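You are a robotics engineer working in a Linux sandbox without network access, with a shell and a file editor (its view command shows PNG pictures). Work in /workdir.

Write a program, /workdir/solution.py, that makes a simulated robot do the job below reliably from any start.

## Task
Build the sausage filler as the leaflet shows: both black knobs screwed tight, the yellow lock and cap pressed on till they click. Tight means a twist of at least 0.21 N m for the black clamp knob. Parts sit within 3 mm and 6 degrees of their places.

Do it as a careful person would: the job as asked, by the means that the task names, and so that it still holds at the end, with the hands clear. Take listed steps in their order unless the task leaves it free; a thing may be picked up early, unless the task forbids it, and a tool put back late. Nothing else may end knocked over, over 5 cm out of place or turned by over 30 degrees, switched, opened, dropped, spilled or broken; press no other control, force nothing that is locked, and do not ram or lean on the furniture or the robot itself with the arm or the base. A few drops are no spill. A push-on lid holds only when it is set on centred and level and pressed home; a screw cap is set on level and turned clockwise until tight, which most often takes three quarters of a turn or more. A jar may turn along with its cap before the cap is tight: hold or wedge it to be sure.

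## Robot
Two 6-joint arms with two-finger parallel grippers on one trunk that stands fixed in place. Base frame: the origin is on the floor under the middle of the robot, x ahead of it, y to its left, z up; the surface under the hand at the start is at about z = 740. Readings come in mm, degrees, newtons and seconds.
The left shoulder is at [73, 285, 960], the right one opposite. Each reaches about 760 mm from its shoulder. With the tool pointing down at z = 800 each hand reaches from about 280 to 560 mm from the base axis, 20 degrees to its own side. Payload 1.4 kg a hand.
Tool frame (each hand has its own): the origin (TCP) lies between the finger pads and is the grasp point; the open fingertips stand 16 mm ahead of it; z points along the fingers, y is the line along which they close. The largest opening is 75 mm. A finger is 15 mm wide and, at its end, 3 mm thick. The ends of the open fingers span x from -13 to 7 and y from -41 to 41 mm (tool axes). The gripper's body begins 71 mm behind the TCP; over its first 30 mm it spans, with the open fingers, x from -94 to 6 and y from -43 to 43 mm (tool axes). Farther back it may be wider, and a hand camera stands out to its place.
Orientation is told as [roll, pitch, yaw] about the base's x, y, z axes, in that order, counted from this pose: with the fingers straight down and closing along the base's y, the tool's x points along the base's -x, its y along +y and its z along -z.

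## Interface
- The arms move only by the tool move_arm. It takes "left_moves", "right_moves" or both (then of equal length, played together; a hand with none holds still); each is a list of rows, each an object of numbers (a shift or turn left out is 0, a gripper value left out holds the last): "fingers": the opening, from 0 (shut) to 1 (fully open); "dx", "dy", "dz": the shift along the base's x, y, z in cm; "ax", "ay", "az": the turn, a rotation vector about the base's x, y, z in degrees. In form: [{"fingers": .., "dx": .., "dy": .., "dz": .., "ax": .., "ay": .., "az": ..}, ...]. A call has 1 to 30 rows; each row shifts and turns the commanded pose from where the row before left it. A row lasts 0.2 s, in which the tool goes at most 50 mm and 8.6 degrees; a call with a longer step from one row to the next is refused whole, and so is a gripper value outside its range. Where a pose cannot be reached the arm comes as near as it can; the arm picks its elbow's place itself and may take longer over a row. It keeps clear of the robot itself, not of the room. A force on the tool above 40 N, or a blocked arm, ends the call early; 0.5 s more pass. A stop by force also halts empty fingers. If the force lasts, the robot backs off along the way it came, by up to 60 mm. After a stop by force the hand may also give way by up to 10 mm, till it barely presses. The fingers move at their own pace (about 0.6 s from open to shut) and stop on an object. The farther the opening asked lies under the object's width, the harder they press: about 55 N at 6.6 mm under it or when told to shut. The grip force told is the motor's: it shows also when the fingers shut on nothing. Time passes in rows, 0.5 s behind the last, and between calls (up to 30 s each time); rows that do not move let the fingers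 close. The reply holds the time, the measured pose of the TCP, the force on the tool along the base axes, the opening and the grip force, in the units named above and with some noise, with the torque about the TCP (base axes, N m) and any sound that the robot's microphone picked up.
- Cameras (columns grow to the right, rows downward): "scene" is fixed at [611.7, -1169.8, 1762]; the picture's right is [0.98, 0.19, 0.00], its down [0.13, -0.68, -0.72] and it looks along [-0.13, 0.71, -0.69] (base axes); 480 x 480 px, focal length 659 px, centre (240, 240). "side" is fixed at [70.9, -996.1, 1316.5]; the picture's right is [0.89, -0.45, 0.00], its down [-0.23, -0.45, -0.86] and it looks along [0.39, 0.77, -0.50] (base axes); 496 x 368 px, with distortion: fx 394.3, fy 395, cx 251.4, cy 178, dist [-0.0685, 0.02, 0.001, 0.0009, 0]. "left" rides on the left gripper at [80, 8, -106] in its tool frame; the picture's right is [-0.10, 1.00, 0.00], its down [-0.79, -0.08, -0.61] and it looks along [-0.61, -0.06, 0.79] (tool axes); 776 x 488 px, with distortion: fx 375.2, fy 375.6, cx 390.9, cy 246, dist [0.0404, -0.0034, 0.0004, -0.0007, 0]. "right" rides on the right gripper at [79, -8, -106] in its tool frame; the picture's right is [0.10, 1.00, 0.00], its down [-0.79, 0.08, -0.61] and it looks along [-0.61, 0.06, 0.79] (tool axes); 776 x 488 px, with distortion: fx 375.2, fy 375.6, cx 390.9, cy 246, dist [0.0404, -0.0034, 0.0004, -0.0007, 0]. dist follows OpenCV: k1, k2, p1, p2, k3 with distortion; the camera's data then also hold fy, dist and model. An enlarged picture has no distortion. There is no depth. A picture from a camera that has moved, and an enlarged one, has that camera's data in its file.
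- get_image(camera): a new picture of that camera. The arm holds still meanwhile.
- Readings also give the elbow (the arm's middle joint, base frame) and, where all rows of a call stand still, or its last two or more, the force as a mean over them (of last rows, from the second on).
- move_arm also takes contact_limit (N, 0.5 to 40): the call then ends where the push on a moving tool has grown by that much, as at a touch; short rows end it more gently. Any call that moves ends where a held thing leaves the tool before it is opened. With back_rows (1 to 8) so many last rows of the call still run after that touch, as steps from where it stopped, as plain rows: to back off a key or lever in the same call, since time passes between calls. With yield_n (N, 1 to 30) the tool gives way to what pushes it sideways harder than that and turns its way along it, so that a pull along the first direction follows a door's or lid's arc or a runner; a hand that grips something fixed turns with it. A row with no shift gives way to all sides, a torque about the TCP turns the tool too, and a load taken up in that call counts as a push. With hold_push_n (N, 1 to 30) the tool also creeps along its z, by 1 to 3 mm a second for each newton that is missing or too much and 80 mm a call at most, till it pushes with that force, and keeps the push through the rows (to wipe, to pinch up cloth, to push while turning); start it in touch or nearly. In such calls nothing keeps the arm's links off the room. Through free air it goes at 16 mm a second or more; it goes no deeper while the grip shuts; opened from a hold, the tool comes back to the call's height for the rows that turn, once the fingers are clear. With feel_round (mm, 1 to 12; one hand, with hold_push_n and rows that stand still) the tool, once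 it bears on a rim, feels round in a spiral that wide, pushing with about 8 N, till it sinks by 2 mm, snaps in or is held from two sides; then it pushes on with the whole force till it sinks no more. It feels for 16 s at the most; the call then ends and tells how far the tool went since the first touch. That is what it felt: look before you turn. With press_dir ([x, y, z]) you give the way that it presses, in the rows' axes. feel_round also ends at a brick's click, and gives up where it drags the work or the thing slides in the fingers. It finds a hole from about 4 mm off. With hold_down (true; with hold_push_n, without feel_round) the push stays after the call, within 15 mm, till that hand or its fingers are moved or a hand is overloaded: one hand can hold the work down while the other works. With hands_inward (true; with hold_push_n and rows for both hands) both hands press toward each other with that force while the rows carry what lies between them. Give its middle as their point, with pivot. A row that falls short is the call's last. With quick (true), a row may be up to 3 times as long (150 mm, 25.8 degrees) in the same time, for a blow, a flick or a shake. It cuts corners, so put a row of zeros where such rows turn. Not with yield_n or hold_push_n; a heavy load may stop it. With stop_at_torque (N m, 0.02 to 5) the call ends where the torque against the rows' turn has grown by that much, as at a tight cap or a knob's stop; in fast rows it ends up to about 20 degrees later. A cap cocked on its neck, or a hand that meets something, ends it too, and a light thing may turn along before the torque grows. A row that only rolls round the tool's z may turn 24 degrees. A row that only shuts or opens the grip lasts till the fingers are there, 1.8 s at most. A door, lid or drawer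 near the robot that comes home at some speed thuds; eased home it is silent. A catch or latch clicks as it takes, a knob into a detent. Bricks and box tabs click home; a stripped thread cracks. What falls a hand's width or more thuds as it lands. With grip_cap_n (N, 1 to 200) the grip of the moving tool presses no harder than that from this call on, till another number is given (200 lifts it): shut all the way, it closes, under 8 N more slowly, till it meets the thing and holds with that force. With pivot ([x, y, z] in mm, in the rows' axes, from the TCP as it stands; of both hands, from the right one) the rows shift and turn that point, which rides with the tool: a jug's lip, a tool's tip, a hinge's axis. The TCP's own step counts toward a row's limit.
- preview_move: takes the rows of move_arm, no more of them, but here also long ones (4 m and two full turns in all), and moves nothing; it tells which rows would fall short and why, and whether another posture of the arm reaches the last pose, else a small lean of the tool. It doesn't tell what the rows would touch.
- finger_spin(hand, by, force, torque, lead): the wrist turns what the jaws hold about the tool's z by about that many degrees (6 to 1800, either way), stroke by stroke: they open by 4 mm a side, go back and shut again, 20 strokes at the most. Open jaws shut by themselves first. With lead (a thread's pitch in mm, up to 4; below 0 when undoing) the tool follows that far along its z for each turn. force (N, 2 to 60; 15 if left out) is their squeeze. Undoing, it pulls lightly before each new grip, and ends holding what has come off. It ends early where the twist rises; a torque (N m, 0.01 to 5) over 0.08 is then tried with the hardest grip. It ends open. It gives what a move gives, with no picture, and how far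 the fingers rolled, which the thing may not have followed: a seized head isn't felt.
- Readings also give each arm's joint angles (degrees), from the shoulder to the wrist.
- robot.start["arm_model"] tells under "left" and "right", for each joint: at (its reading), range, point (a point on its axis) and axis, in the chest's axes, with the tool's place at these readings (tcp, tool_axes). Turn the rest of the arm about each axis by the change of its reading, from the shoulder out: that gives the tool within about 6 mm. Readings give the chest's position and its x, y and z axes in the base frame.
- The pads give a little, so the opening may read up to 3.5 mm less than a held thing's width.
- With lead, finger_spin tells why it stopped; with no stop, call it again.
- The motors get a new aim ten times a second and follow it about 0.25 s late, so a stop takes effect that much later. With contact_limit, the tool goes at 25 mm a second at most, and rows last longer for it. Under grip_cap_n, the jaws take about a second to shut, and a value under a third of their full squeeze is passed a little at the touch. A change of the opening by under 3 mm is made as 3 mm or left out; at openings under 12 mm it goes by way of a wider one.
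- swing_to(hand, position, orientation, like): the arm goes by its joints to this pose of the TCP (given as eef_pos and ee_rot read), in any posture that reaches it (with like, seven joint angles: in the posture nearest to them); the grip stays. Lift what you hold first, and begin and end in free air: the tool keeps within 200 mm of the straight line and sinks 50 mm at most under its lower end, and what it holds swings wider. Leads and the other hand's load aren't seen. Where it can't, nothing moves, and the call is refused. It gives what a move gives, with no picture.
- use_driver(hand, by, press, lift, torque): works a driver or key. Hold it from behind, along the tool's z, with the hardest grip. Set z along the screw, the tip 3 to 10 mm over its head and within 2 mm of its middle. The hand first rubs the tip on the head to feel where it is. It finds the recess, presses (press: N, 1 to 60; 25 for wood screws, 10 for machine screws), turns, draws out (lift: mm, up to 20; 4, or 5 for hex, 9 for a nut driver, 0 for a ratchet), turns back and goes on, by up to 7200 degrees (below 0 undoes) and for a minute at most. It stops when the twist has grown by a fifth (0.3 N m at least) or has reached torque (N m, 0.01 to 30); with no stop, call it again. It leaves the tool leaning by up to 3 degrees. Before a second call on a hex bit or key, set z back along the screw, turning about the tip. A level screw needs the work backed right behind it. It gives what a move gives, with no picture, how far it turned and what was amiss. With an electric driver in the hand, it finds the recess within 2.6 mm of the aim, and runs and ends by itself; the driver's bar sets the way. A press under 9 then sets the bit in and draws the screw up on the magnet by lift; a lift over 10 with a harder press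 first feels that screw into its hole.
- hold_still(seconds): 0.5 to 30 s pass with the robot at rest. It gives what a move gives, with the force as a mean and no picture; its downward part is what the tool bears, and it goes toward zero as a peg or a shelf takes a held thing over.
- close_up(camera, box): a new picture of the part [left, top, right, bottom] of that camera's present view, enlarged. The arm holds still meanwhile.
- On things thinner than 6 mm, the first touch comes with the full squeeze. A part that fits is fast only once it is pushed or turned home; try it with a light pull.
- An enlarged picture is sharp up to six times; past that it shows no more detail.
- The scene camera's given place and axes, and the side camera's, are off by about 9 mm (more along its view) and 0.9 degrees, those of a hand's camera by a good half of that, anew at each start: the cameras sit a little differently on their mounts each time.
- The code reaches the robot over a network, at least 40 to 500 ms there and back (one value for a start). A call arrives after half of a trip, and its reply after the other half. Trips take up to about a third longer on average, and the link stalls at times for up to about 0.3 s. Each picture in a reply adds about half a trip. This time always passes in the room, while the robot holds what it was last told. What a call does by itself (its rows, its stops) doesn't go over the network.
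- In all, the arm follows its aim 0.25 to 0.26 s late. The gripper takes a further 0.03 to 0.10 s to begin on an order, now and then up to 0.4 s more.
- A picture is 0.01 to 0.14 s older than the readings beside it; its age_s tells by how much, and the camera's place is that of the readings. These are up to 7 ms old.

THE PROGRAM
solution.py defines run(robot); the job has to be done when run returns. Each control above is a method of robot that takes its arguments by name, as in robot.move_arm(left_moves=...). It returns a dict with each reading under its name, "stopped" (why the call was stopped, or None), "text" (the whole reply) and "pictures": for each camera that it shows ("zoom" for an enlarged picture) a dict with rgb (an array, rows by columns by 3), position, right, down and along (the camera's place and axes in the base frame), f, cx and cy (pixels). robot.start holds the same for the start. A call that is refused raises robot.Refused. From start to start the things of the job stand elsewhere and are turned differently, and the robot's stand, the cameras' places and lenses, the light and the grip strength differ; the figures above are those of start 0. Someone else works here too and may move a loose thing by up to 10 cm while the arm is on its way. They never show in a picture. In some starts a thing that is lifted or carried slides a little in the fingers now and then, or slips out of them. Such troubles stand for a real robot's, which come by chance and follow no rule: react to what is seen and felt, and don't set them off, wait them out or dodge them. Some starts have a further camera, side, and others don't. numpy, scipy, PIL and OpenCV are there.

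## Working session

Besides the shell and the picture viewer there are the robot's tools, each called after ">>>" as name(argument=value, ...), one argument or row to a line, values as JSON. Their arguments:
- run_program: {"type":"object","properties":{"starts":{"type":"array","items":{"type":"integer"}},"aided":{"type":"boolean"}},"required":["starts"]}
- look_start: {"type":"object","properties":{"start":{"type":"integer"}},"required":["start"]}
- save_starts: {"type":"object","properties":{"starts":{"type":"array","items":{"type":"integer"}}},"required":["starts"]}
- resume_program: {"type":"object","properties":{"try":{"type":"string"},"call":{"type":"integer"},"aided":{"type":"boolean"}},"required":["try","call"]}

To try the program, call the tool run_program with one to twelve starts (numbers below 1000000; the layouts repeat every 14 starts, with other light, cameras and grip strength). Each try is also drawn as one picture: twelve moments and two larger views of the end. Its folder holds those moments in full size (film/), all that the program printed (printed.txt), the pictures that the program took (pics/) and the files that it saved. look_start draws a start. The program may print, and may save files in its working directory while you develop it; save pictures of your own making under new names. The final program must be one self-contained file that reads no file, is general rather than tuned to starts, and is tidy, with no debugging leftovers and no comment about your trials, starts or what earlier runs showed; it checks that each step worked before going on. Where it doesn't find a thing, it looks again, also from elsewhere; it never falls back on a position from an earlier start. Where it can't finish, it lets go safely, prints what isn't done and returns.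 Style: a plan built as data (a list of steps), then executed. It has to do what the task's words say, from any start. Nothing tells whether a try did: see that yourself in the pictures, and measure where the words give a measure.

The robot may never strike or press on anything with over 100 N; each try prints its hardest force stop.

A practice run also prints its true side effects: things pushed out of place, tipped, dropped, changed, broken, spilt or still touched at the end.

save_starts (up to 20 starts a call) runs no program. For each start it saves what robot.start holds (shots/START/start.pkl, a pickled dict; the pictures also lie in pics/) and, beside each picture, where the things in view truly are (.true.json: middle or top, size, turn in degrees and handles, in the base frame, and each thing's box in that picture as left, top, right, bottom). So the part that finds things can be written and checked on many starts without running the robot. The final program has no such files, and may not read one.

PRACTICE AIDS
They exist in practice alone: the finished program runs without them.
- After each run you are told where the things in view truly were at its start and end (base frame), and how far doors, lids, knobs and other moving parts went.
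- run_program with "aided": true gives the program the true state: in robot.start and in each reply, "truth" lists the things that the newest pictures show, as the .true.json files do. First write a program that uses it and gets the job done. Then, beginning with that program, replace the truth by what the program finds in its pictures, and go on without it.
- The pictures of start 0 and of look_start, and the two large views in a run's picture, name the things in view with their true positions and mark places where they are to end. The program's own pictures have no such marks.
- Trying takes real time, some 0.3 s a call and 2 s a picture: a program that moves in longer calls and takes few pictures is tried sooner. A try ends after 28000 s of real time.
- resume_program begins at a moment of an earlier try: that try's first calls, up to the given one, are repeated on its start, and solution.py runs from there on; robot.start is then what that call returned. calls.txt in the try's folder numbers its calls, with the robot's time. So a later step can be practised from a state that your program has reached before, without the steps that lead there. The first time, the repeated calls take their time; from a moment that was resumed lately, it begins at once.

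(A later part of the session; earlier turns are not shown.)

```bash
cd /workdir; cat src/c_parts.py; cat dev/cases.py
```

```text
# ---------------------------------------------------------------- the things

ROD_X, ROD_RADIUS, ROD_TOP = 72.1, 3.95, 203.0
CUP_FLOOR, CUP_TOP, SOCKET_TOP = 55.1, 67.0, 59.6
SLOT_BACK, SLOT_FRONT = -56.1, -61.8
NOZZLE_SEAT, LOCK_SEAT = shift(0, -56.5, 34) @ turn("x", 90), shift(0, -58.95, SOCKET_TOP)
KNOB_SEATS, CAP_SEAT = (shift(ROD_X, 0, 183), shift(-ROD_X, 0, 183)), shift(z=226)
PISTON_FALLEN, BARREL_FALLEN = turn("y", 103.1), turn("y", 90)


def mirrored(side, low, high):
    xs = sorted((side * low[0], side * high[0]))
    return Block((xs[0], *low[1:]), (xs[1], *high[1:]))


def base_shape(rough=False):
    """The base about its cup's axis, the socket towards -y. The rough one has only the edges that red borders on."""
    solids = [Block((-94.3, -69.3, 5), (94.3, 59.3, 11.4)), Tube(51, 12, CUP_FLOOR), Tube(51, CUP_FLOOR, 65, 45.8),
              Tube(51, 65, CUP_TOP, 47.5), Block((-25.8, SLOT_BACK, 12), (25.8, -44, SOCKET_TOP))]
    edges = [circle(51.05, CUP_TOP), circle(47.5, CUP_TOP), circle(13.8, CUP_FLOOR, count=36),
             line((-18.6, SLOT_BACK, SOCKET_TOP), (18.6, SLOT_BACK, SOCKET_TOP), 10)]
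    walls = [(0, 0, 15, 60, 51.05, 51.05)]
    for s in (1, -1):
        solids += [mirrored(s, (18.6, -65.9, 12), (25.8, SLOT_BACK, SOCKET_TOP)),
                   mirrored(s, (12, -65.9, 12), (18.6, SLOT_FRONT, SOCKET_TOP)),
                   Tube(ROD_RADIUS, 12, ROD_TOP - 1, at=(s * ROD_X, 0)),
                   Tube(7.6, 12, 19, at=(s * ROD_X, 0)), Tube(7.6, 164, 171, at=(s * ROD_X, 0))]
        edges += [line((s * x, -65.9, 15), (s * x, -65.9, 50), 10) for x in (25.85, 11.95)]
        corners = [(11.95, -65.9), (11.95, SLOT_FRONT), (18.6, SLOT_FRONT), (18.6, SLOT_BACK)]
        edges += [line((s * a[0], a[1], SOCKET_TOP), (s * b[0], b[1], SOCKET_TOP)) for a, b in zip(corners, corners[1:])]
        edges.append(circle(2.9, ROD_TOP, (s * ROD_X, 0), 16))
        walls += [(s * ROD_X, 0, 25, 160, ROD_RADIUS, ROD_RADIUS), (s * ROD_X, 0, 175, 202, ROD_RADIUS, ROD_RADIUS)]
    corners = [(-1, -1), (1, -1), (1, 1), (-1, 1)]
    for a, b in zip(corners, corners[1:] + corners[:1]):
        inward = -np.r_[np.add(a, b), 0]
        edges += [line((94.5 * a[0], 64.5 * a[1] - 5.05, z), (94.5 * b[0], 64.5 * b[1] - 5.05, z), 24, facing)
                  for z, facing in ((11.5, inward), (5.0, -inward))]
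    return Shape(solids, edges[2:3] + edges[-8:]) if rough else Shape(solids, edges, walls)


def finger_shape():
    """One finger in the tool's axes, its pad on y = 0, as the hand's camera sees its outline."""
    outer = [(6.05, 3.09, 15), (6.4, 7.64, -11.36), (6.96, 25.3, -54.36)]
    lower = [(5.04, 0.07, 16), (-4.76, 0.07, 16), (-17.28, 0.07, 2.03), (-38.97, 1.5, -22.06)]
    edges = [line(a, b, 14) for a, b in zip(outer, outer[1:])] + [line((6.05, 0.3, 16), (6.05, 2, 16))]
    edges += [line(a, b, 10, (0, -1, 0)) for a, b in zip(lower, lower[1:])]
    return Shape([Block((0, 3, -40), (1, 4, -39))], edges)


def nozzle_shape():
    """The nozzle along z from the back of its flange; y points up."""
    edges = [circle(8.15, 90), circle(6.1, 90)] + [line((x, 17.4, 0), (x, 17.4, 4.8)) for x in (-17.7, 17.7)]
    edges += [rectangle(17.7, 17.3, z) for z in (0, 4.8)]
    solids = [slab(17.5, 17.1, 0.2, 4.6), Tube(10.4, 4.6, 22), Tube(9.2, 22, 46), Tube(8, 46, 90)]
    return Shape(solids, edges, [(0, 0, 4.8, 18, 10.55, 10.55), (0, 0, 18, 73, 10.55, 8.15), (0, 0, 73, 90, 8.15, 8.15)])


def lock_shape():
    edges = [rectangle(20, 6.45, 0), rectangle(20, 6.45, 18.05), rectangle(18, 4.45, 20.05), uprights(20, 6.45, 0, 18),
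             rectangle(17.65, 2.5, -6.05), rectangle(16.65, 1.5, -7.05), uprights(17.65, 2.5, -6, 0)]
    return Shape([slab(19.8, 6.25, 0.2, 18), slab(18, 4.45, 18, 19.9), slab(17.45, 2.3, -6.1, 0.2)], edges)


def ring_shape(radius, bore, top, bottom=0.0):
    edges = [circle(r, z) for r in (radius, bore) for z in (bottom, top)]
    walls = [(0, 0, bottom, top, radius, radius)] if top - bottom > 8 else []
    return Shape([Tube(radius - 0.1, bottom, top, bore + 0.1)], edges, walls)


def seal_shape():
    return Shape([Tube(44.7, 1, 3.2, 28.1), Tube(43.9, 0, 3.9, 28.1)], [circle(44.85, 3.3), circle(45, 1), circle(28, 4), circle(28, 0.1)])


def barrel_shape():
    edges = [circle(45.05, 108.9, count=30), circle(41.95, 110.1), circle(45.05, 1)]
    return Shape([Tube(44.9, 0, 109, 42.05), Tube(44.2, 109, 110, 42.05)], edges, [(0, 0, 3, 107, 45.05, 45.05)])


def piston_shape(whole=True):
    """The piston, or only its spindle's square end and pin."""
    solids = [Tube(5.8, 24, 153), slab(4.25, 4.25, 153, 168), Tube(3.3, 168, 178.5)]
    edges = [circle(2.4, 179.2, count=12), rectangle(4.46, 4.46, 167.9), rectangle(3.46, 3.46, 168.9),
             uprights(4.46, 4.46, 154, 167.9, 8 if whole else 20)]
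    walls = [(0, 0, 169, 178, 3.45, 3.45)]
    if whole:
        solids += [Tube(41.2, 0, 14.9), Tube(13.8, 15, 24.9)]
        edges += [circle(41.35, 15), circle(41.35, 1.3), circle(14, 25, count=30)]
        walls.append((0, 0, 27, 150, 5.95, 5.95))
    return Shape(solids, edges, walls)


def bridge_shape():
    edges = [rectangle(88, 21.9, 0), rectangle(88, 21.9, 9.6), uprights(88, 21.9, 0, 9.6), circle(7.64, 9.6)]
    return Shape([slab(87.9, 21.8, 0, 9.5)], edges + [circle(4.67, 9.6, (x, 0)) for x in (-ROD_X, ROD_X)])


def wheel_shape():
    solids = [Tube(44.3, 0, 12, 35.5), Tube(42.3, 12, 13.9, 35.5), slab(10.7, 10.7, 0, 13.7),
              slab(35.5, 3.3, 2, 7.2), slab(3.3, 35.5, 2, 7.2)]
    edges = [circle(r, z, count=48) for r, z in ((44.4, 2), (44.4, 11.9), (42.4, 14), (35.4, 14), (35.4, 0.3))]
    edges += [rectangle(10.8, 10.8, 13.8), rectangle(4.92, 4.92, 13.8)]
    for angle, y in itertools.product((0, 90, 180, 270), (-3.4, 3.4)):
        edges.append(line(*carry(turn("z", angle), [(10.8, y, 7.3), (35.4, y, 7.3)])))
    return Shape(solids, edges)


def cap_shape():
    return Shape([Tube(8.9, 0, 15), Tube(4, 15, 16.8)], [circle(9, 0), circle(9, 15)], [(0, 0, 0, 15, 9, 9)])


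BASE, ROUGH_BASE, SPINDLE_END, FINGER = base_shape(), base_shape(True), piston_shape(False), finger_shape()
SEAL_BOARD = Shape([slab(50, 50, 0, 8)], [rectangle(50, 50, 8)])
BRIDGE_REST = Shape([slab(75, 28, 0, 8)] + [Block((x - 3, -28, 8), (x + 3, 28, 15.8)) for x in (-48, 48)])
LEAFLET = Shape([Block((0, -210, 0), (195, 210, 265), [(-2, 0, 1, 0)])])
BLADE = Shape([Block((-60, -0.6, -11), (7.2, 9, 16.8), [(0, 1, 0.172, 6.5), (-1, 0, 0.92, 20.2)]),
               Block((-96, -0.6, -75), (7.2, 27, -11), [(0, 1, 0.41, 3.9), (-1, 0, 0.92, 20.2)])])
PALM = Shape([Block((-96, -46, -130), (9, 46, -62))])
HOUSING = Shape([Block((-99, -49, -108), (12, 49, -66)), Block((-84, -40, -225), (-4, 40, -108)),
                 Block((-4, -16, -130), (66, 16, -96)), Block((64, -22, -124), (96, 22, -90), [(0.8, 0, 0.6, 13)])])
STAND = Shape([Block((120, -465, 828), (163, 465, 897))])
PAD = np.array([(6.2, -60), (6.2, 16), (-4.8, 16), (-74.7, -60)])


# ---------------------------------------------------------------- ways to hold them

@dataclass
class Grip:
    """The tool's pose on a part, and the fingers' gap on it and on the way to it.

    A rough grip only moves a part about. A grip that comes in askew turns the part square as the fingers shut.
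    """
    tool: np.ndarray
    width: float
    opening: float
    cost: float = 0.0
    rough: bool = False
    skew: np.ndarray = None

    @property
    def approach(self):
        return self.tool if self.skew is None else self.skew @ self.tool


def pinch(point, heading, tilt, depth):
    """The tool's pose with the point in the middle of the pads and the fingertips that far below it."""
    corners = carry(hand_at((0, 0, 0), 0, tilt), np.c_[PAD[:, 0], np.zeros(4), PAD[:, 1]])
    low = int(corners[:, 2].argmin())
    level = corners[low, 2] + depth
    sides = [np.interp(level, side[:, 2], side[:, 0]) for side in (corners[low::-1], corners[low:])]
    return shift(*point) @ turn("z", heading) @ hand_at((-np.mean(sides), 0, -level), 0, tilt)


TILTS = (-24, -12, 0, 10, 18, 26, 34, 41, 47, 53)


def pinches(points, headings, depth, width, opening, cost=0.0, rough=False, frame=np.eye(4), tilts=TILTS):
    return [Grip(frame @ pinch(point, heading, tilt, depth), width, opening, cost + (abs(tilt - 8) / 35) ** 2, rough)
            for point, heading, tilt in itertools.product(points, headings, tilts)]


def leaning(grips, angle):
    """Rough grips that lean to either side about the lower fingertip, for parts that lie close to something tall."""
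    found = []
    for grip, side in itertools.product(grips, (1, -1)):
        tip = grip.tool @ shift(0, side * (grip.width / 2 + 4), 16)
        tool = tip @ turn("x", side * angle) @ inverse(tip) @ grip.tool
        depth = (inverse(grip.tool) @ tool)[2, 3]
        found.append(Grip(grip.tool @ shift(z=depth), grip.width, grip.width + 12, grip.cost + 3, True,
                          tool @ shift(z=-depth) @ inverse(grip.tool)))
    return found


def upright_grips(height, depth, width, opening, lean):
    grips = pinches([(0, 0, height)], (0,), depth, width, opening)
    return grips + leaning(grips[1:3], lean)


def nozzle_grips():
    """Grips on the tube that keep clear of the flange, and rough ones on the flange's edges."""
    grips, lying, flange = [], turn("x", -90) @ turn("z", -90), slab(17.8, 18, 0, 4.8)
    for along, roll in itertools.product((19, 27, 36, 46), (0, -15, 15, -30, 30)):
        cost = abs(along - 24) / 30 + abs(roll) / 25
        grips += pinches([(along, 0, 0)], (0, 180), 10.5, 20, 38, cost, frame=turn("z", roll) @ lying)
    rim = np.vstack([np.linspace(a, b, 30) for a, b in zip(PAD, PAD[1:])])
    pads = np.vstack([np.insert(rim, 1, y, axis=1) for y in (-12, 12)])
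    grips = [grip for grip in grips if flange.distance(carry(grip.tool, pads)).min() > 2.5]
    return grips + pinches([(2.4, 0, 4)], (0, 180), 10, 35.6, 52, 2, True, lying, TILTS + (60,))


def lock_grips():
    lying, tilts = turn("x", -90), (-31, -26, 28, 36, 42, 47, 53)
    ends = pinches([(0, -13, 0)], (90, -90), 5.6, 40, 56, frame=lying, tilts=tilts)
    rough = (pinches([(0, -10, 0)], (90, -90), 5.6, 40, 56, 0.2, True, lying)
             + pinches([(0, -6.5, 0)], (0, 180), 5.6, 27, 44, 0.5, True, lying))
    return ends + rough + leaning([grip for k, grip in enumerate(rough) if k % len(TILTS) < 3], 9)


def piston_grips():
    """Grips on the spindle, and rough ones for a toppled piston: those square to the spindle stand it up again."""
    square = [Grip(hand_at((0, 0, height), 0, tilt) @ shift(3, 0, -5), 13, 40, 4 + height / 100, True)
              for height, tilt in itertools.product((104, 126), (86, 94, 102))]
    lying = pinches(carry(PISTON_FALLEN, [(0, 0, 80), (0, 0, 115)]), (0, 180), 10, 13, 40, 9, True, inverse(PISTON_FALLEN))
    return pinches([(0, 0, 128)], range(0, 90, 15), 14, 13, 56, tilts=TILTS[3:] + (62, 70, 78)) + square + lying


def bridge_grips():
    grips = pinches([(x, 0, 5) for x in (0, -15, 15)], (0,), 6.5, 44, 62)
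    return grips + [replace(grip, opening=75, cost=grip.cost + abs(skew) / 12, skew=turn("z", skew))
                    for grip in grips[:len(TILTS)] for skew in (-34, -25, -14, 14, 25, 34)]


def spins(count):
    return np.array([turn("z", angle) for angle in np.arange(count) * 360 / count])


@dataclass(eq=False)
class Kind:
    """A kind of part: how it looks, how it lies on the table, which turns leave it the same, how to hold it."""
    name: str
    shape: Shape
    hue: str
    lying: np.ndarray
    yaws: np.ndarray
    symmetry: np.ndarray
    grips: list
    weight: float
    count: int = 1
    perch: float = 0.0

    @property
    def centre(self):
        return self.shape.skin.mean(0)


ROUND, FLAT = spins(24), np.eye(4)
NOZZLE = Kind("nozzle", nozzle_shape(), "white", shift(0, 42, 18.1) @ turn("x", 96.6), spins(30), spins(1),
              nozzle_grips(), 0.3)
LOCK = Kind("yellow lock", lock_shape(), "yellow", shift(0, 6.5, 6.45) @ turn("x", 90), spins(24), spins(2),
            lock_grips(), 0.1)
RING = Kind("blue ring", seal_shape(), "blue", FLAT, spins(1), ROUND,
            pinches([(0, 36.5, 2), (0, -36.5, 2)], (0,), 4.2, 18, 32), 0.2, perch=14)
BARREL = Kind("barrel", barrel_shape(), "white", FLAT, spins(1), ROUND,
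              pinches([(0, 43.5, 101), (0, -43.5, 101)], (0,), 10, 3, 24, tilts=TILTS + (61,)), 2.0)
PISTON = Kind("piston", piston_shape(), "white", FLAT, spins(1), spins(4), piston_grips(), 2.0)
BRIDGE = Kind("red bridge", bridge_shape(), "red", FLAT, spins(48)[:24], spins(2), bridge_grips(), 1.0,
              perch=16)
WASHER = Kind("washer", ring_shape(12, 4.45, 3.9), "white", FLAT, spins(1), ROUND,
              upright_grips(2.2, 2.2, 24, 38, 4.5), 0.0, 2)
KNOB = Kind("black knob", ring_shape(15.05, 4.28, 16.9, 4.1), "black", FLAT, spins(1), ROUND,
            upright_grips(10.5, 7.5, 30, 46, 16), 0.2, 2)
WHEEL = Kind("hand wheel", wheel_shape(), "black", FLAT, spins(24)[:6], spins(4),
             pinches([(0, 0, 11.3)], (0,), 3.6, 21.6, 36)
             + [Grip(turn("z", 45) @ grip.tool, 9, 24, grip.cost + 1.5)
                for grip in pinches([(0, 40, 8), (0, -40, 8)], (0,), 6, 9, 24)], 0.6)
CAP = Kind("yellow cap", cap_shape(), "yellow", FLAT, spins(1), ROUND, upright_grips(9, 6.5, 18, 34, 16), 0.0)
KINDS = (BRIDGE, RING, WHEEL, BARREL, PISTON, LOCK, KNOB, CAP, NOZZLE, WASHER)
# cases.py name [glob of runs] [-v] [kind] : re-runs recorded perception cases with the current src
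exec(open('/workdir/dev/off.py').read()); exec(open('/workdir/dev/pick.py').read())
np.set_printoptions(precision=1, suppress=True, linewidth=200)
_stems = {}
def stems_of(run):
    if run not in _stems:
        calls = [int(l.split()[0]) for l in open(run + '/calls.txt') if l.split()[-1] in ('get_image', 'close_up')]
        files = sorted((f[:-4] for f in glob.glob(run + '/pics/*.png') if '/000_' not in f), key=lambda f: int(f.split('/')[-1].split('_')[0]))
        _stems[run] = dict(zip(calls[-len(files):], files))
    return _stems[run]
class FakeRig(Rig):
    def __init__(s, arms, stems): s.arms, s.pics, s.used = arms, [loadpic(f) for f in stems], set()
    def picture(s, arm, points=None):
        eye = (chain(arm.side, arm.reading)[0] @ arm.told_mount)[:3, 3]
        own = [k for k, p in enumerate(s.pics) if norm(np.array(p['position']) - eye) < 8]
        k = next((k for k in own if k not in s.used), own[-1]); s.used.add(k)
        arm.locate(camera_pose(s.pics[k]) @ inverse(arm.told_mount)); return s.pics[k]
LAST = {}
_fit = fit
def fit(views, bodies, others=(), reaches=(3, 1.5, 0.7)):
    r = _fit(views, bodies, others, reaches); LAST['fit'] = (views, bodies, others, r); LAST['n'] = LAST.get('n', 0) + 1; return r
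_refit = refit
def refit(views, body, others, *a, **k):
    r = _refit(views, body, others, *a, **k); LAST['fit'] = (views, [body], others, [r]); LAST.setdefault('refits', []).append(r); return r
def load_case(f):
    run, n = f.split('/cases/')[0], int(f.split('/')[-1][:4])
    arms, S, watcher, args = undump(f); T = pickle.load(open(f[:-4] + '.true', 'rb'))
    b = Builder.__new__(Builder); b.arms, b.scene, b.watcher = arms, S, watcher
    for p in S.parts: p.shape = p.kind.shape
    b.rig = FakeRig(arms, [s for c, s in stems_of(run).items() if n < c <= T['last']])
    LAST.clear(); return b, args, T
def case_files(name, runs='04*'): return sorted(f for f in glob.glob('/workdir/runs/%s/cases/*_%s.pkl' % (runs, name)) if os.path.exists(f[:-4] + '.true') and f.split('/')[-1][5:-4] == name)
def tag(f): return f.split('/')[-3].replace('_start', '/') + ':' + f.split('/')[-1][:4]
def show(out='/tmp/m.png', scale=.85):
    views, bodies, others, r = LAST['fit']; sheet([cv2.resize(overlay(v, bodies, others, gain=1.2), (776, 488)) for v in views], 2, out, scale)
def pmap(f, items):
    import multiprocessing as mp
    with mp.get_context('fork').Pool(2) as p: return p.map(f, items, 1)
def one_compare(f):
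    b, args, T = load_case(f); part = args[1]; t0 = time.process_time(); _b = borne_out; S = []; globals()['borne_out'] = lambda *s: (S.append(s), _b(*s))[1]; ok = b.compare(*args); globals()['borne_out'] = _b; r = (S[part is args[0].held:] + LAST['fit'][3])[:2]
    e = carry(inverse(b.scene.base.at), part.middle) - carry(inverse(T['base']), T['abs']) if T['abs'] is not None and T['base'] is not None else np.full(3, np.nan)
    if part.kind is KNOB: e = e - (0, 0, 2)
    return dict(f=f, kind=part.kind.name, held=part is args[0].held, ok=ok, e=e, sup=r, base=between(T['base'], b.scene.base.at)[[0, 1, 2, 5]] if T['base'] is not None else None, cpu=time.process_time() - t0, tilt=(round(lean(part.at), 1), T['tilt']))
def one_sight(f):
    b, args, T = load_case(f); arm, part = args[:2]; e0 = part.middle - T['abs'] if T['abs'] is not None else np.zeros(3)
    t0 = time.process_time(); ok = b.sight(arm, part, args[-1])
    return dict(f=f, kind=part.kind.name, reach=args[-1], ok=ok, e0=e0, e=part.middle - T['abs'] if T['abs'] is not None else np.zeros(3), sup=LAST['refits'], tilt=180 - lean(arm.tool), yaw=(round(bearing(part.at[:, 0])), T['yaw']), cpu=time.process_time() - t0)
def one_held(f):
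    b, args, T = load_case(f); arm = args[0]; part = arm.held; e0 = part.middle - T['abs'] if T['abs'] is not None else np.zeros(3); g0 = arm.grip
    ok = b.sight_held(*args[:2])
    return dict(f=f, kind=part.kind.name, ok=ok, e0=e0, e=part.middle - T['abs'] if T['abs'] is not None else np.zeros(3), sup=LAST['refits'], move=between(g0, arm.grip))
def sups(r): return ' '.join('%.2f/%d' % x for x in r)
```

```bash
cd /workdir; cat src/d_vision.py src/j_survey.py; cat dev/harness.py
```

```text
# ---------------------------------------------------------------- pictures and model fitting

def camera_pose(picture):
    axes = np.array([picture["right"], picture["down"], picture["along"]], float).T
    u, _, vt = np.linalg.svd(axes)
    return pose(u @ vt, picture["position"])


class View:
    """One picture without distortion, and the camera that took it."""

    def __init__(self, picture, camera):
        self.camera = camera
        self.focal = np.array([picture["f"], picture.get("fy", picture["f"])], float)
        self.centre = np.array([picture["cx"], picture["cy"]], float) - 0.5
        rgb = np.ascontiguousarray(picture["rgb"], np.uint8)
        self.size = np.array(rgb.shape[1::-1])
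        self.clear = np.ones(rgb.shape[:2], bool)
        if picture.get("dist") is not None:
            maps = cv2.initUndistortRectifyMap(self.lens, np.array(picture["dist"], float), None, self.lens,
                                               rgb.shape[1::-1], cv2.CV_32FC1)
            rgb = cv2.remap(rgb, *maps, cv2.INTER_LINEAR, borderMode=cv2.BORDER_REPLICATE)
            self.clear = cv2.remap(self.clear.astype(np.uint8), *maps, cv2.INTER_NEAREST) > 0
        self.tone = cv2.GaussianBlur(np.log(rgb.astype(np.float32) + 25), (0, 0), 0.8)
        few = self.tone[::8, ::8].reshape(-1, 3)
        plain = (np.ptp(few, axis=1) < 0.4) & (few.mean(1) > 4.55)
        self.grey = np.median(few[plain], 0) if plain.sum() > 50 else np.full(3, 5.0, np.float32)

    @property
    def lens(self):
        return np.array([[self.focal[0], 0, self.centre[0]], [0, self.focal[1], self.centre[1]], [0, 0, 1]])

    def screen(self, bodies):
        """Marks the pixels that these bodies, the camera's own hand, take up."""
        pixels = np.stack(np.meshgrid(*(np.arange(1.5, n, 4) for n in self.size)), -1)
        far = self.eye + 400 * self.rays(pixels.reshape(-1, 2))
        hidden = np.any([body.hides(self.eye, far) for body in bodies], 0).reshape(pixels.shape[:2])
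        hidden = cv2.dilate(hidden.astype(np.uint8), np.ones((3, 3)))
        self.clear &= cv2.resize(hidden, self.clear.shape[::-1], interpolation=cv2.INTER_NEAREST) == 0

    @property
    def eye(self):
        return self.camera.at[:3, 3]

    def project(self, points):
        """Pixels and depths of points."""
        local = carry(inverse(self.camera.at), points)
        depth = np.maximum(local[..., 2], 1e-3)
        return local[..., :2] / depth[..., None] * self.focal + self.centre, depth

    def rays(self, pixels):
        flat = (np.asarray(pixels, float) - self.centre) / self.focal
        return np.concatenate([flat, np.ones_like(flat[..., :1])], -1) @ self.camera.at[:3, :3].T

    def covers(self, pixels, border=3):
        inside = ((pixels >= border) & (pixels <= self.size - 1 - border)).all(-1)
        cells = np.where(inside[..., None], pixels, 0).astype(int)
        return inside & self.clear[cells[..., 1], cells[..., 0]]

    def sees(self, points, bodies=()):
        pixels, depth = self.project(points)
        seen = self.covers(pixels) & (depth > 20)
        for body in bodies:
            if seen.any() and self.looks_past(body, points[seen]):
                seen[seen] = ~body.hides(self.eye, points[seen])
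        return seen

    def looks_past(self, body, points):
        rays, offset = points - self.eye, body.middle - self.eye
        t = np.clip(rays @ offset / (rays ** 2).sum(1), 0, 1)
        return (np.linalg.norm(t[:, None] * rays - offset, axis=1) < body.shape.reach).any()


def sample(image, pixels):
    pixels = pixels.astype(np.float32)
    return cv2.remap(image, pixels[..., 0], pixels[..., 1], cv2.INTER_LINEAR, borderMode=cv2.BORDER_REPLICATE)


class Trace:
    """The edges of one body that one view shows, and the picture's edges near them."""

    def __init__(self, view, body, bodies):
        self.view, self.body = view, body
        contours = body.shape.contours(carry(inverse(body.at), view.eye))
        self.total = len(contours)
        self.contours = contours[view.sees(carry(body.at, contours[:, :3]), bodies)]

    def project(self):
        """Points in space, their pixels and depths, and the edges' normals in the picture."""
        points = carry(self.body.at, self.contours[:, :3])
        pixels, depth = self.view.project(points)
        along = self.view.project(points + 0.1 * self.contours[:, 3:6] @ self.body.at[:3, :3].T)[0] - pixels
        along /= np.linalg.norm(along, axis=1, keepdims=True) + 1e-9
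        return points, pixels, depth, np.c_[-along[:, 1], along[:, 0]]

    def search(self, reach):
        """Finds the strongest few edges within reach (mm) across each point."""
        _, pixels, depth, normals = self.project()
        self.scale = self.view.focal[0] / depth
        span = int(np.clip(reach * np.median(self.scale), 2, 60)) + 2
        strip = pixels[:, None] + np.arange(-span, span + 1)[None, :, None] * normals[:, None]
        beside = normals[:, None, ::-1] * (1.5, -1.5)
        tone = sum(sample(self.view.tone, strip + k * beside) for k in (-1, 0, 1)) / 3
        slope = np.linalg.norm(tone[:, 2:] - tone[:, :-2], axis=2) / 2
        slope *= self.view.covers(strip[:, 1:-1], 2)
        before, here, after = slope[:, :-2], slope[:, 1:-1], slope[:, 2:]
        peaks = np.where((here > before) & (here >= after) & (here > 0.012), here, 0)
        best = np.argsort(-peaks, axis=1)[:, :4]
        before, here, after, self.strength = (np.take_along_axis(a, best, 1) for a in (before, here, after, peaks))
        offset = best - span + 2 + 0.5 * (after - before) / np.maximum(2 * here - before - after, 1e-6)
        self.found = pixels[:, None] + offset[..., None] * normals[:, None]

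    def misfit(self, width):
        """For each point: its miss (mm), the miss's rate with a shift of the point, and its weight."""
        points, pixels, depth, normals = self.project()
        miss = ((self.found - pixels[:, None]) * normals[:, None]).sum(2) / self.scale[:, None]
        width = np.maximum(width, 0.8 / self.scale)[:, None]
        merit = np.minimum(self.strength, 0.15) ** 0.7 * np.exp(-0.5 * (miss / width) ** 2)
        best = merit.argmax(1)[:, None]
        miss, strength = (np.take_along_axis(a, best, 1)[:, 0] for a in (miss, self.strength))
        weight = np.minimum(strength / 0.04, 1) * np.maximum(1 - (miss / (2.5 * width[:, 0])) ** 2, 0) ** 2
        flat = (pixels - self.view.centre) / self.view.focal
        rate = np.c_[normals, -(normals * flat).sum(1)] @ self.view.camera.at[:3, :3].T
        return points, miss, rate, weight


def fit(views, bodies, others=(), reaches=(3, 1.5, 0.7)):
    """Moves the bodies and cameras that have slack till the bodies' edges lie on the pictures'.

    Gives for each body the share of its edges in view that were found, and how many those are.
    """
    free = [b for b in dict.fromkeys([*bodies, *(v.camera for v in views)]) if b.slack is not None]
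    starts = [b.at for b in free]
    stiffness = np.concatenate([1 / np.array(b.slack, float) ** 2 for b in free] or [np.zeros(0)])
    traces = []
    for reach in reaches:
        traces = [Trace(view, body, (*bodies, *others)) for view in views for body in bodies]
        traces = [trace for trace in traces if len(trace.contours) > 3]
        for trace in traces:
            trace.search(reach)
        for width in (0.6 * reach, 0.4 * reach, 0.3 * reach) if free else ():
            lhs = np.diag(stiffness)
            rhs = stiffness * np.concatenate([between(b.at, start) for b, start in zip(free, starts)])
            for trace in traces:
                points, miss, rate, weight = trace.misfit(width)
                rows = np.zeros((len(miss), 6 * len(free)))
                for mover, sign in ((trace.body, 1), (trace.view.camera, -1)):
                    if mover in free:
                        k = 6 * free.index(mover)
                        rows[:, k:k + 6] = sign * np.c_[rate, np.radians(np.cross(points - mover.at[:3, 3], rate))]
                weight *= 30 / (30 + len(miss)) / ((0.4 * width) ** 2 + (0.7 / trace.scale) ** 2 + 0.15 ** 2)
                lhs += rows.T @ (weight[:, None] * rows)
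                rhs += rows.T @ (weight * miss)
            for body, step in zip(free, np.linalg.solve(lhs, rhs).reshape(-1, 6)):
                body.at = nudged(body.at, step)
    support = []
    for body in bodies:
        found = [trace.misfit(0.3)[3] for trace in traces if trace.body is body]
        say = sum(len(some) / (len(some) + 60) for some in found)
        support.append((sum(some.sum() / (len(some) + 60) for some in found) / max(say, 1e-6), sum(map(len, found))))
    return support


def slide(view, body, others, reach, step=None):
    """The shifts across the line of sight that best lay the body's edges on the picture's, best first."""
    trace = Trace(view, body, (body, *others))
    if len(trace.contours) < 8:
        return [np.zeros(3)]
    _, pixels, depth, normals = trace.project()
    scale = view.focal[0] / np.median(depth)
    step = step or max(reach / 16, 1 / scale)
    soft = cv2.GaussianBlur(view.tone, (0, 0), max(0.5 * step * scale, 0.5))
    slopes = np.dstack([cv2.Sobel(soft, -1, 1, 0), cv2.Sobel(soft, -1, 0, 1)]) * np.float32(step * scale / 8)
    ticks = np.arange(-int(reach / step), int(reach / step) + 1) * step
    grid = np.stack(np.meshgrid(ticks, ticks), -1)
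    every = slice(None, None, len(pixels) // 200 + 1)
    spots = pixels[every] + grid.reshape(-1, 1, 2) * scale
    normals = normals[every].astype(np.float32)
    across, down = sample(slopes[..., :3], spots), sample(slopes[..., 3:], spots)
    right = np.linalg.norm(across * normals[:, :1] + down * normals[:, 1:], axis=2)
    wrong = np.linalg.norm(down * normals[:, :1] - across * normals[:, 1:], axis=2)
    score = (np.sqrt(np.clip(right - wrong, 0, 0.25)) * view.covers(spots)).mean(1).reshape(grid.shape[:2])
    score = score.astype(np.float32)
    peaks = np.argwhere(score == cv2.dilate(score, np.ones((3, 3))))
    peaks = sorted(peaks.tolist(), key=lambda at: -score[at[0], at[1]])[:4]
    return [view.camera.at[:3, :2] @ grid[row, column] for row, column in peaks]



def hue_mask(view, hue):
    """Which pixels have that colour, with the table's grey taken as neutral."""
    red, green, blue = cv2.split(np.log((np.exp(view.tone) - 17) / (np.exp(view.grey) - 17)))
    warm, mellow = red - green, green - blue
    tint = np.maximum(np.abs(warm), np.abs(mellow))
    tests = {"red": lambda: (warm > 0.75) & (warm > 3 * mellow),
             "blue": lambda: warm + mellow < -0.4,
             "yellow": lambda: mellow - 1.2 * warm > 0.32,
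             "wood": lambda: (mellow > 0.18) & (warm > 0.25 * mellow) & (warm < 0.9 * mellow),
             "black": lambda: (tint < 0.25) & (green < -0.65),
             "white": lambda: (tint < 0.2) & (green > -0.6),
             "grey": lambda: (tint < 0.15) & (green > -0.9)}
    return view.clear & tests[hue]()


def from_above(view, image, level, corner, size, step):
    """A picture laid flat on a level: columns run along x, rows along y."""
    ground = np.array([[step, 0, corner[0]], [0, step, corner[1]], [0, 0, level], [0, 0, 1]], float)
    return cv2.warpPerspective(image, view.lens @ inverse(view.camera.at)[:3] @ ground, tuple(size),
                               flags=cv2.INTER_LINEAR | cv2.WARP_INVERSE_MAP)


def scan(view, shape, mask, stances, spot, reach, step):
    """Slides a shape, in each of its stances, over the table round a spot. Gives (score, pose) of the best fits."""
    level = np.median(carry(stances[0], shape.contours(np.array([0, 0, 1e3]))[:, :3])[:, 2])
    half, rim = int(reach / step), int(1.5 * shape.reach / step) + 4
    ground = (level, np.subtract(spot, (half + rim) * step), (2 * (half + rim) + 1,) * 2, step)
    mask = from_above(view, mask, *ground)
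    if mask.sum() * step ** 2 < 60:
        return []
    tone = cv2.GaussianBlur(from_above(view, view.tone, *ground), (0, 0), 0.6)
    across, down = cv2.Sobel(tone, -1, 1, 0) / 8, cv2.Sobel(tone, -1, 0, 1) / 8
    field = np.dstack([(across ** 2 - down ** 2).sum(2), 2 * (across * down).sum(2)])
    inside = cv2.erode(from_above(view, view.clear.astype(np.uint8), *ground), np.ones((5, 5)))
    field *= (cv2.dilate(mask, np.ones((3, 3))) * inside / (np.linalg.norm(field, axis=2) + 0.03 ** 2))[..., None]
    field = cv2.GaussianBlur(field, (0, 0), 0.7)
    found = []
    for stance in stances:
        at = shift(*spot) @ stance
        eye = carry(inverse(at), view.eye)
        contours = shape.contours(eye)
        contours = contours[~shape.hides(eye, contours[:, :3])]
        points = carry(at, np.stack([contours[:, :3], contours[:, :3] + 0.1 * contours[:, 3:6]]))
        flat = view.eye + (points - view.eye) * ((level - view.eye[2]) / (points[..., 2:] - view.eye[2]))
        angle = 2 * np.arctan2(*(flat[1] - flat[0]).T[1::-1])
        cells = np.rint((flat[0, :, :2] - spot) / step).astype(int) + rim
        keep = ((cells >= 0) & (cells <= 2 * rim)).all(1)
        stencil = np.zeros((2 * rim + 1, 2 * rim + 1, 2), np.float32)
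        np.add.at(stencil, (cells[keep, 1], cells[keep, 0]), -np.c_[np.cos(angle), np.sin(angle)][keep])
        score = cv2.matchTemplate(field, stencil, cv2.TM_CCORR) / max(keep.sum(), 20)
        for row, column in np.argwhere((score == cv2.dilate(score, np.ones((9, 9)))) & (score > 0.12)):
            found.append((float(score[row, column]), shift((column - half) * step, (row - half) * step) @ at))
    return sorted(found, key=lambda item: -item[0])


# ---------------------------------------------------------------- the first look round

SURVEY = ((35, 220, 0, -45), (35, 400, 7, 45), (10, 440, 12, 45), (0, 330, 4, 0), (-10, 440, 12, -45),
          (-35, 400, 7, -45), (-35, 220, 0, 45))
CLEAR_HEIGHT = 972.0


def around(point, size):
    return np.asarray(point) + size * np.array(list(itertools.product((-1, 1), repeat=3)))


def vantages(arm, point, distances, tilts, count=2500, aims=((0, -0.3), (0, -0.3))):
    """Postures from which the hand's camera has the point in view, somewhere between two aims in its picture."""
    turned = (turns(2, CHANCE.uniform(-110, 110, count)) @ turns(1, -CHANCE.uniform(*tilts, count))
              @ FINGERS_DOWN[:3, :3] @ turns(0, CHANCE.uniform(-25, 25, count)))
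    rays = np.c_[CHANCE.uniform(*aims, (count, 2)), np.ones(count)]
    rays *= CHANCE.uniform(*distances, (count, 1)) / np.linalg.norm(rays, axis=1, keepdims=True)
    tools = np.tile(np.eye(4), (count, 1, 1))
    tools[:, :3, :3] = turned
    tools[:, :3, 3] = point - (turned @ carry(arm.mount, rays)[..., None])[..., 0]
    joints = arm.solve(tools)
    return joints[(headroom(joints) > 10) & (tools[:, 0, 3] > 240) & (tools[:, 1, 3] * arm.side > -150)]


def stays_high(arm, goal):
    tools = arm.tools(np.linspace(arm.joints, goal, 9))
    lowest = (tools[:, 2:3, :3] @ hand_skin(arm.opening)[::5].T + tools[:, 2:3, 3:]).min((1, 2))
    return lowest[-1] > CLEAR_HEIGHT and lowest.min() > min(CLEAR_HEIGHT - 15, lowest[0] - 1)


def rest_posture(arm):
    return arm.posture(45 * arm.side, 230, 6, -30 * arm.side, 1030)


def measure_cameras(rig):
    """Finds where each camera sits on its hand, and shuts the fingers out of its way."""
    pictures = {arm: [] for arm in rig.arms}
    for posture in ((0, 230, -3, 0), (10, 300, 2, 0), SURVEY[0]):
        rig.swing({arm: arm.posture(*posture) for arm in rig.arms})
        for arm in rig.arms:
            pictures[arm].append(rig.picture(arm))
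    for arm in rig.arms:
        fit_mount(arm, pictures[arm])
        rig.fingers(arm, 0)


def sweep(rig, offset=0.0, height=990.0):
    """Pictures of the whole table, each with its arm and that arm's readings."""
    shots = []
    for swing, radius, tilt, twist in SURVEY:
        rig.swing({arm: arm.posture(swing + offset, radius, tilt + (height - 990) / 4.5, twist, height) for arm in rig.arms})
        pictures = [rig.picture(arm) for arm in rig.arms]
        shots += [(arm, arm.sensed, picture) for arm, picture in zip(rig.arms, pictures)]
    rig.swing({arm: rest_posture(arm) for arm in rig.arms})
    return shots


def view_of(shot):
    arm, sensed, picture = shot
    then = copy.copy(arm)
    then.sensed, then.opening = sensed, 0.0
    return then.view(picture)


def levelled(at):
    return shift(*at[:2, 3], TABLE) @ turn("z", bearing(at[:, 0]))


def spot_base(shots, work=None):
    """The base's pose: that of the large red patch that has its shape most plainly."""
    patches = []
    for k, shot in enumerate(shots):
        view = view_of(shot)
        _, _, stats, middles = cv2.connectedComponentsWithStats(hue_mask(view, "red").astype(np.uint8))
        for area, ray in zip(stats[1:, cv2.CC_STAT_AREA], view.rays(middles[1:])):
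            depth = (TABLE + 35 - view.eye[2]) / min(ray[2], -1e-6)
            if depth < 700 and area * (depth / view.focal[0]) ** 2 > 5000:
                patches.append((area * depth, k, (view.eye + depth * ray)[:2]))
    best = (0.6, None)
    for _, k, spot in sorted(patches, key=lambda patch: -patch[0])[:8]:
        if best[0] < 0.8:
            view = view_of(shots[k])
            support, camera = sight_base(view, spot, work)
            if support > best[0]:
                best = (support, levelled(view.camera.at @ inverse(camera)))
    if best[1] is None:
        raise Setback("the base is not to be seen")
    return best[1]


def calibrate_on_base(rig, spot):
    """Looks at the base from many postures to learn the arms' errors. Gives the base's pose."""
    middle, sightings = np.r_[spot, TABLE + 50], []
    for arm in rig.arms:
        choices, used, good = vantages(arm, middle, (280, 600), (-45, 25)), [arm.joints], 0
        for _ in range(8):
            novelty = np.min([np.linalg.norm((choices - q) * (1, 1, 0.5, 1, 1.5, 0.7), axis=1) for q in used], 0)
            goal = next((choices[k] for k in np.argsort(-novelty) if stays_high(arm, choices[k])), None)
            if goal is None or good == 4:
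                break
            used.append(goal)
            rig.swing({arm: goal})
            support, camera = sight_base(rig.look(arm, around(middle, 85)), spot)
            if support > 0.74:
                sightings.append((arm, arm.sensed, camera))
                good += 1
        if good < 2:
            raise Setback(f"the {arm.name} hand's camera cannot make out the base")
        rig.swing({arm: arm.posture(0, 280, 8, 0, 1020)})
        rig.swing({arm: rest_posture(arm)})
    return calibrate(rig.arms, sightings)


# ================================================================ dev harness
import os, pickle, time, sys, traceback
exec(open('/workdir/dev/pick.py').read())
np.set_printoptions(precision=1, suppress=True, linewidth=200)
LOG = open('log.txt', 'w'); DEPTH = [0]; SPY = [None]
NAMES = {'nozzle': 'filling nozzle', 'yellow lock': 'yellow nozzle lock', 'blue ring': 'blue sealing ring', 'barrel': 'filler barrel',
         'piston': 'piston', 'red bridge': 'red bridge', 'washer': 'nylon washer', 'black knob': 'black clamp knob',
         'hand wheel': 'hand wheel', 'yellow cap': 'yellow spindle cap'}


def log(*a):
    s = SPY[0]
    print('%4d %6.1f %s%s' % (s.n, s.clock, ' ' * DEPTH[0], ' '.join('%.2f' % x if isinstance(x, float) else str(x) for x in a)), file=LOG, flush=True)


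class Spy:
    def __init__(self, robot, n):
        self.Refused = robot.Refused
        self._r, self.start, self.n, self.clock, self.truth, self.replies = robot, robot.start, n, robot.start.get('clock', 0.0), None, open('replies.txt', 'w')

    def watch(self):
        seen = vars(self).setdefault('seen', {})
        for t in self.truth or []:
            old = seen.get(t['name'])
            if old is not None and norm(np.subtract(old, t['centre'])[:2]) > 15 and t['name'] not in ('nylon washer', 'black clamp knob') and max(old[2], t['centre'][2]) - min(old[2], t['centre'][2]) < 3 and abs(old[2] - seen.get('z' + t['name'])) < 3:
                log('MOVED', t['name'], old, t['centre'])
            seen[t['name']] = t['centre']; seen.setdefault('z' + t['name'], t['centre'][2])

    def __getattr__(self, name):
        f = getattr(self._r, name)

        def g(**kw):
            r = f(**kw); self.n += 1; self.clock = r.get('clock', self.clock); self.truth = r.get('truth', self.truth); self.watch()
            if 'left_force' in r:
                opts = {k: v for k, v in kw.items() if 'moves' not in k}
                print(self.n, name, opts, r['text'].split('truth')[0][:1500], file=self.replies, flush=True)
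                extra = [l for l in r['text'].split('\n') if l and not l.startswith(('left_', 'right_', 'clock', 'chest', 'truth')) and 'joints allow' not in l and not l.startswith('stops so far')]
                if r['stopped'] or name != 'move_arm' or set(opts) or extra:
                    log('!', name, opts, ' / '.join(extra)[:400])
            return r
        return g


def true_of(name, near=None):
    c = [t for t in (SPY[0].truth or []) if t['name'] == name]
    return c and min(c, key=lambda t: 0 if near is None else norm(np.array(t['centre']) - near))


def true_base():
    t = true_of('sausage filler base')
    return t and shift(*t['centre'][:2], TABLE) @ turn('z', t['yaw']) @ shift(0, 5)


def tell(self, part):
    """estimate against truth, absolute and relative to the base"""
    t, b = true_of(NAMES[part.kind.name], part.middle), true_base()
    if not t: return 'no truth'
    s = 'err %s' % (part.middle - t['centre'])
    if b is not None and len(b):
        s += ' on base est %s true %s' % (carry(inverse(self.scene.base.at), part.middle), carry(inverse(b), t['centre']))
    return s + ' tilt %.1f/%s yaw %.1f/%.1f' % (lean(part.at), t.get('tilt'), bearing(part.at[:, 0]), t['yaw'])


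def rel(self, part):
    t, b = true_of(NAMES[part.kind.name], part.middle), true_base()
    if not t or not len(b): return 'no truth'
    e = carry(inverse(self.scene.base.at), part.middle); u = carry(inverse(b), t['centre'])
    return 'true %s relerr %s base %s tilt %.1f/%s yaw %.1f/%.0f' % (u, e - u, between(b, self.scene.base.at)[[0, 1, 2, 5]], lean(part.at), t.get('tilt'), bearing((inverse(self.scene.base.at) @ part.at)[:, 0]), wrap(t['yaw'] - bearing(b[:, 0])))


def snap(tag, view, bodies, others=()):
    cv2.imwrite('ov/%04d_%s.jpg' % (SPY[0].n, tag), drawn_on(view, bodies, others))


def drawn_on(view, bodies, others):
    im = np.clip((np.exp(view.tone) - 25) * 1.2, 0, 255).astype(np.uint8)
    for b in bodies:
        t = Trace(view, b, (*bodies, *others))
        for u, v in t.project()[1] if len(t.contours) else ():
            cv2.circle(im, (int(u * 16), int(v * 16)), 16, (0, 255, 0), -1, cv2.LINE_AA, 4)
    os.makedirs('ov', exist_ok=True)
    return im[::-1, ::-1, ::-1]


def brief(x):
    if isinstance(x, Arm): return x.name
    if isinstance(x, Part): return x.kind.name
    if isinstance(x, Step): return '%s %s' % (x.action, x.kind and x.kind.name)
    if isinstance(x, Move): return 'Move(%s tilt %.0f->%.0f cost %.1f%s)' % (x.arm.name, 180 - lean(x.source @ x.grip.tool), 180 - lean(x.goal @ x.grip.tool), x.cost, ' rough' * x.grip.rough)
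    if isinstance(x, np.ndarray): return str(x[:3, 3]) if x.shape == (4, 4) else str(x) if x.size < 8 else '.'
    if isinstance(x, (list, dict, Grip)): return '.'
    return '%.2f' % x if isinstance(x, float) else str(x)[:60]


def trace(name, after=None, quiet=False):
    if not hasattr(Builder, name): return
    f = getattr(Builder, name)

    def g(self, *a, **k):
        head = ' '.join([name, *map(brief, a), *('%s=%s' % (n, brief(v)) for n, v in k.items())])
        if not quiet: log(head)
        DEPTH[0] += 1
        try: r = f(self, *a, **k)
        finally: DEPTH[0] -= 1
        try: more = after(self, *a) if after else ''
        except Exception as e: more = 'TRACE ' + repr(e)
        if quiet or after: log(head if quiet else '=' + name, '->', brief(r), more)
        return r
    setattr(Builder, name, g)


_fit = fit
LAST = {}


def fit(views, bodies, others=(), reaches=(3, 1.5, 0.7)):
    r = _fit(views, bodies, others, reaches); LAST['fit'] = (views, bodies, others, r); return r


_refit = refit


def refit(views, body, others, *a, **k):
    r = _refit(views, body, others, *a, **k); LAST['fit'] = (views, [body], others, [r]); return r


def shown(tag):
    views, bodies, others, r = LAST['fit']; snap(tag, views[-1], bodies, others); return 'sup %.2f/%d' % r[0]


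def state(arm): return 'q %s F %s' % (arm.joints.round(), arm.force.round())
def moved(self, arm, tool, *_): return 'miss %s F %s' % (between(arm.tool, tool), arm.force.round())


def base_err(self):
    b = true_base()
    return 'base err %s' % between(b, self.scene.base.at) if b is not None and len(b) else ''


_learn = Arm.learn
LAG = open('lag.txt', 'w')


def learn(self):
    print(SPY[0].n, self.side, 0 if self.held is None else self.held.kind.weight, *np.r_[self.reading, self.aim - self.reading, self.push, self.driven, (self.lag_terms(self.joints, self.driven) * self.lag).sum(-1), self.moved].round(3), file=LAG, flush=True)
    _learn(self)


Arm.learn = learn
_aims = Arm.aims


def aims(self, path, force=(0, 0, 0)):
    self.moved = path[-1] - self.joints
    return _aims(self, path, force)


Arm.aims = aims
exec(open('/workdir/dev/traces.py').read())


def checkpoint(b, k):
    dump(dict(arms=b.arms, rest={n: v for n, v in vars(b).items() if n not in ('rig', 'arms', 'views', 'troubles')}, k=k), 'state_%d.pkl' % SPY[0].n)
    log('#### checkpoint before step', k, 'cpu %.0f' % time.process_time())


def run(robot):
    first = 0
    spy = SPY[0] = Spy(robot, RESUME[1] if RESUME else 0)
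    if RESUME:
        D = undump('/workdir/runs/%s/state_%d.pkl' % RESUME); b = Builder.__new__(Builder); b.rig = Rig.__new__(Rig)
        b.rig.robot, b.rig.clicked = spy, False; b.arms = b.rig.arms = D['arms']; b.watcher = None; b.troubles = Setback, robot.Refused, ValueError, cv2.error; vars(b).update(D['rest']); first = D['k']
        for a in b.arms:
            a.astray = getattr(a, 'astray', True)
            if not hasattr(a, 'lag'): a.lag, a.doubt = np.c_[PLAY, np.tile((0.055, -0.02, 0), (6, 1))], np.tile(np.diag([0.15, 0.025, 0.025, 0.15]) ** 2, (6, 1, 1))
    else:
        b = Builder(spy)
    try:
        experiment(b, first)
    except Exception as e:
        log('CRASH', traceback.format_exc()[-900:]); print('CRASH', repr(e)[:200]); checkpoint(b, LAST.get('k', first))
    print('calls', spy.n, 'clock %.0f cpu %.0f' % (spy.clock, time.process_time()))


def steps(b, first, last=99):
    for k in range(first, min(len(PLAN), last)):
        LAST['k'] = k
        if not b.do(PLAN[k]):
            log('#### FAILED', str(PLAN[k])); _print('FAILED', PLAN[k]); checkpoint(b, k); return False
        checkpoint(b, k + 1)
    return True


_print = print


def print(*a, **k):
    if a and str(a[0]).startswith('Setback'):
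        tb = traceback.extract_tb(sys.exc_info()[2]); log('!!!!', a[0], ' < '.join(f.name for f in tb[::-1] if f.name != 'g'))
        _print(SPY[0].n, a[0][9:70])
    else: _print(*a, **k)
```

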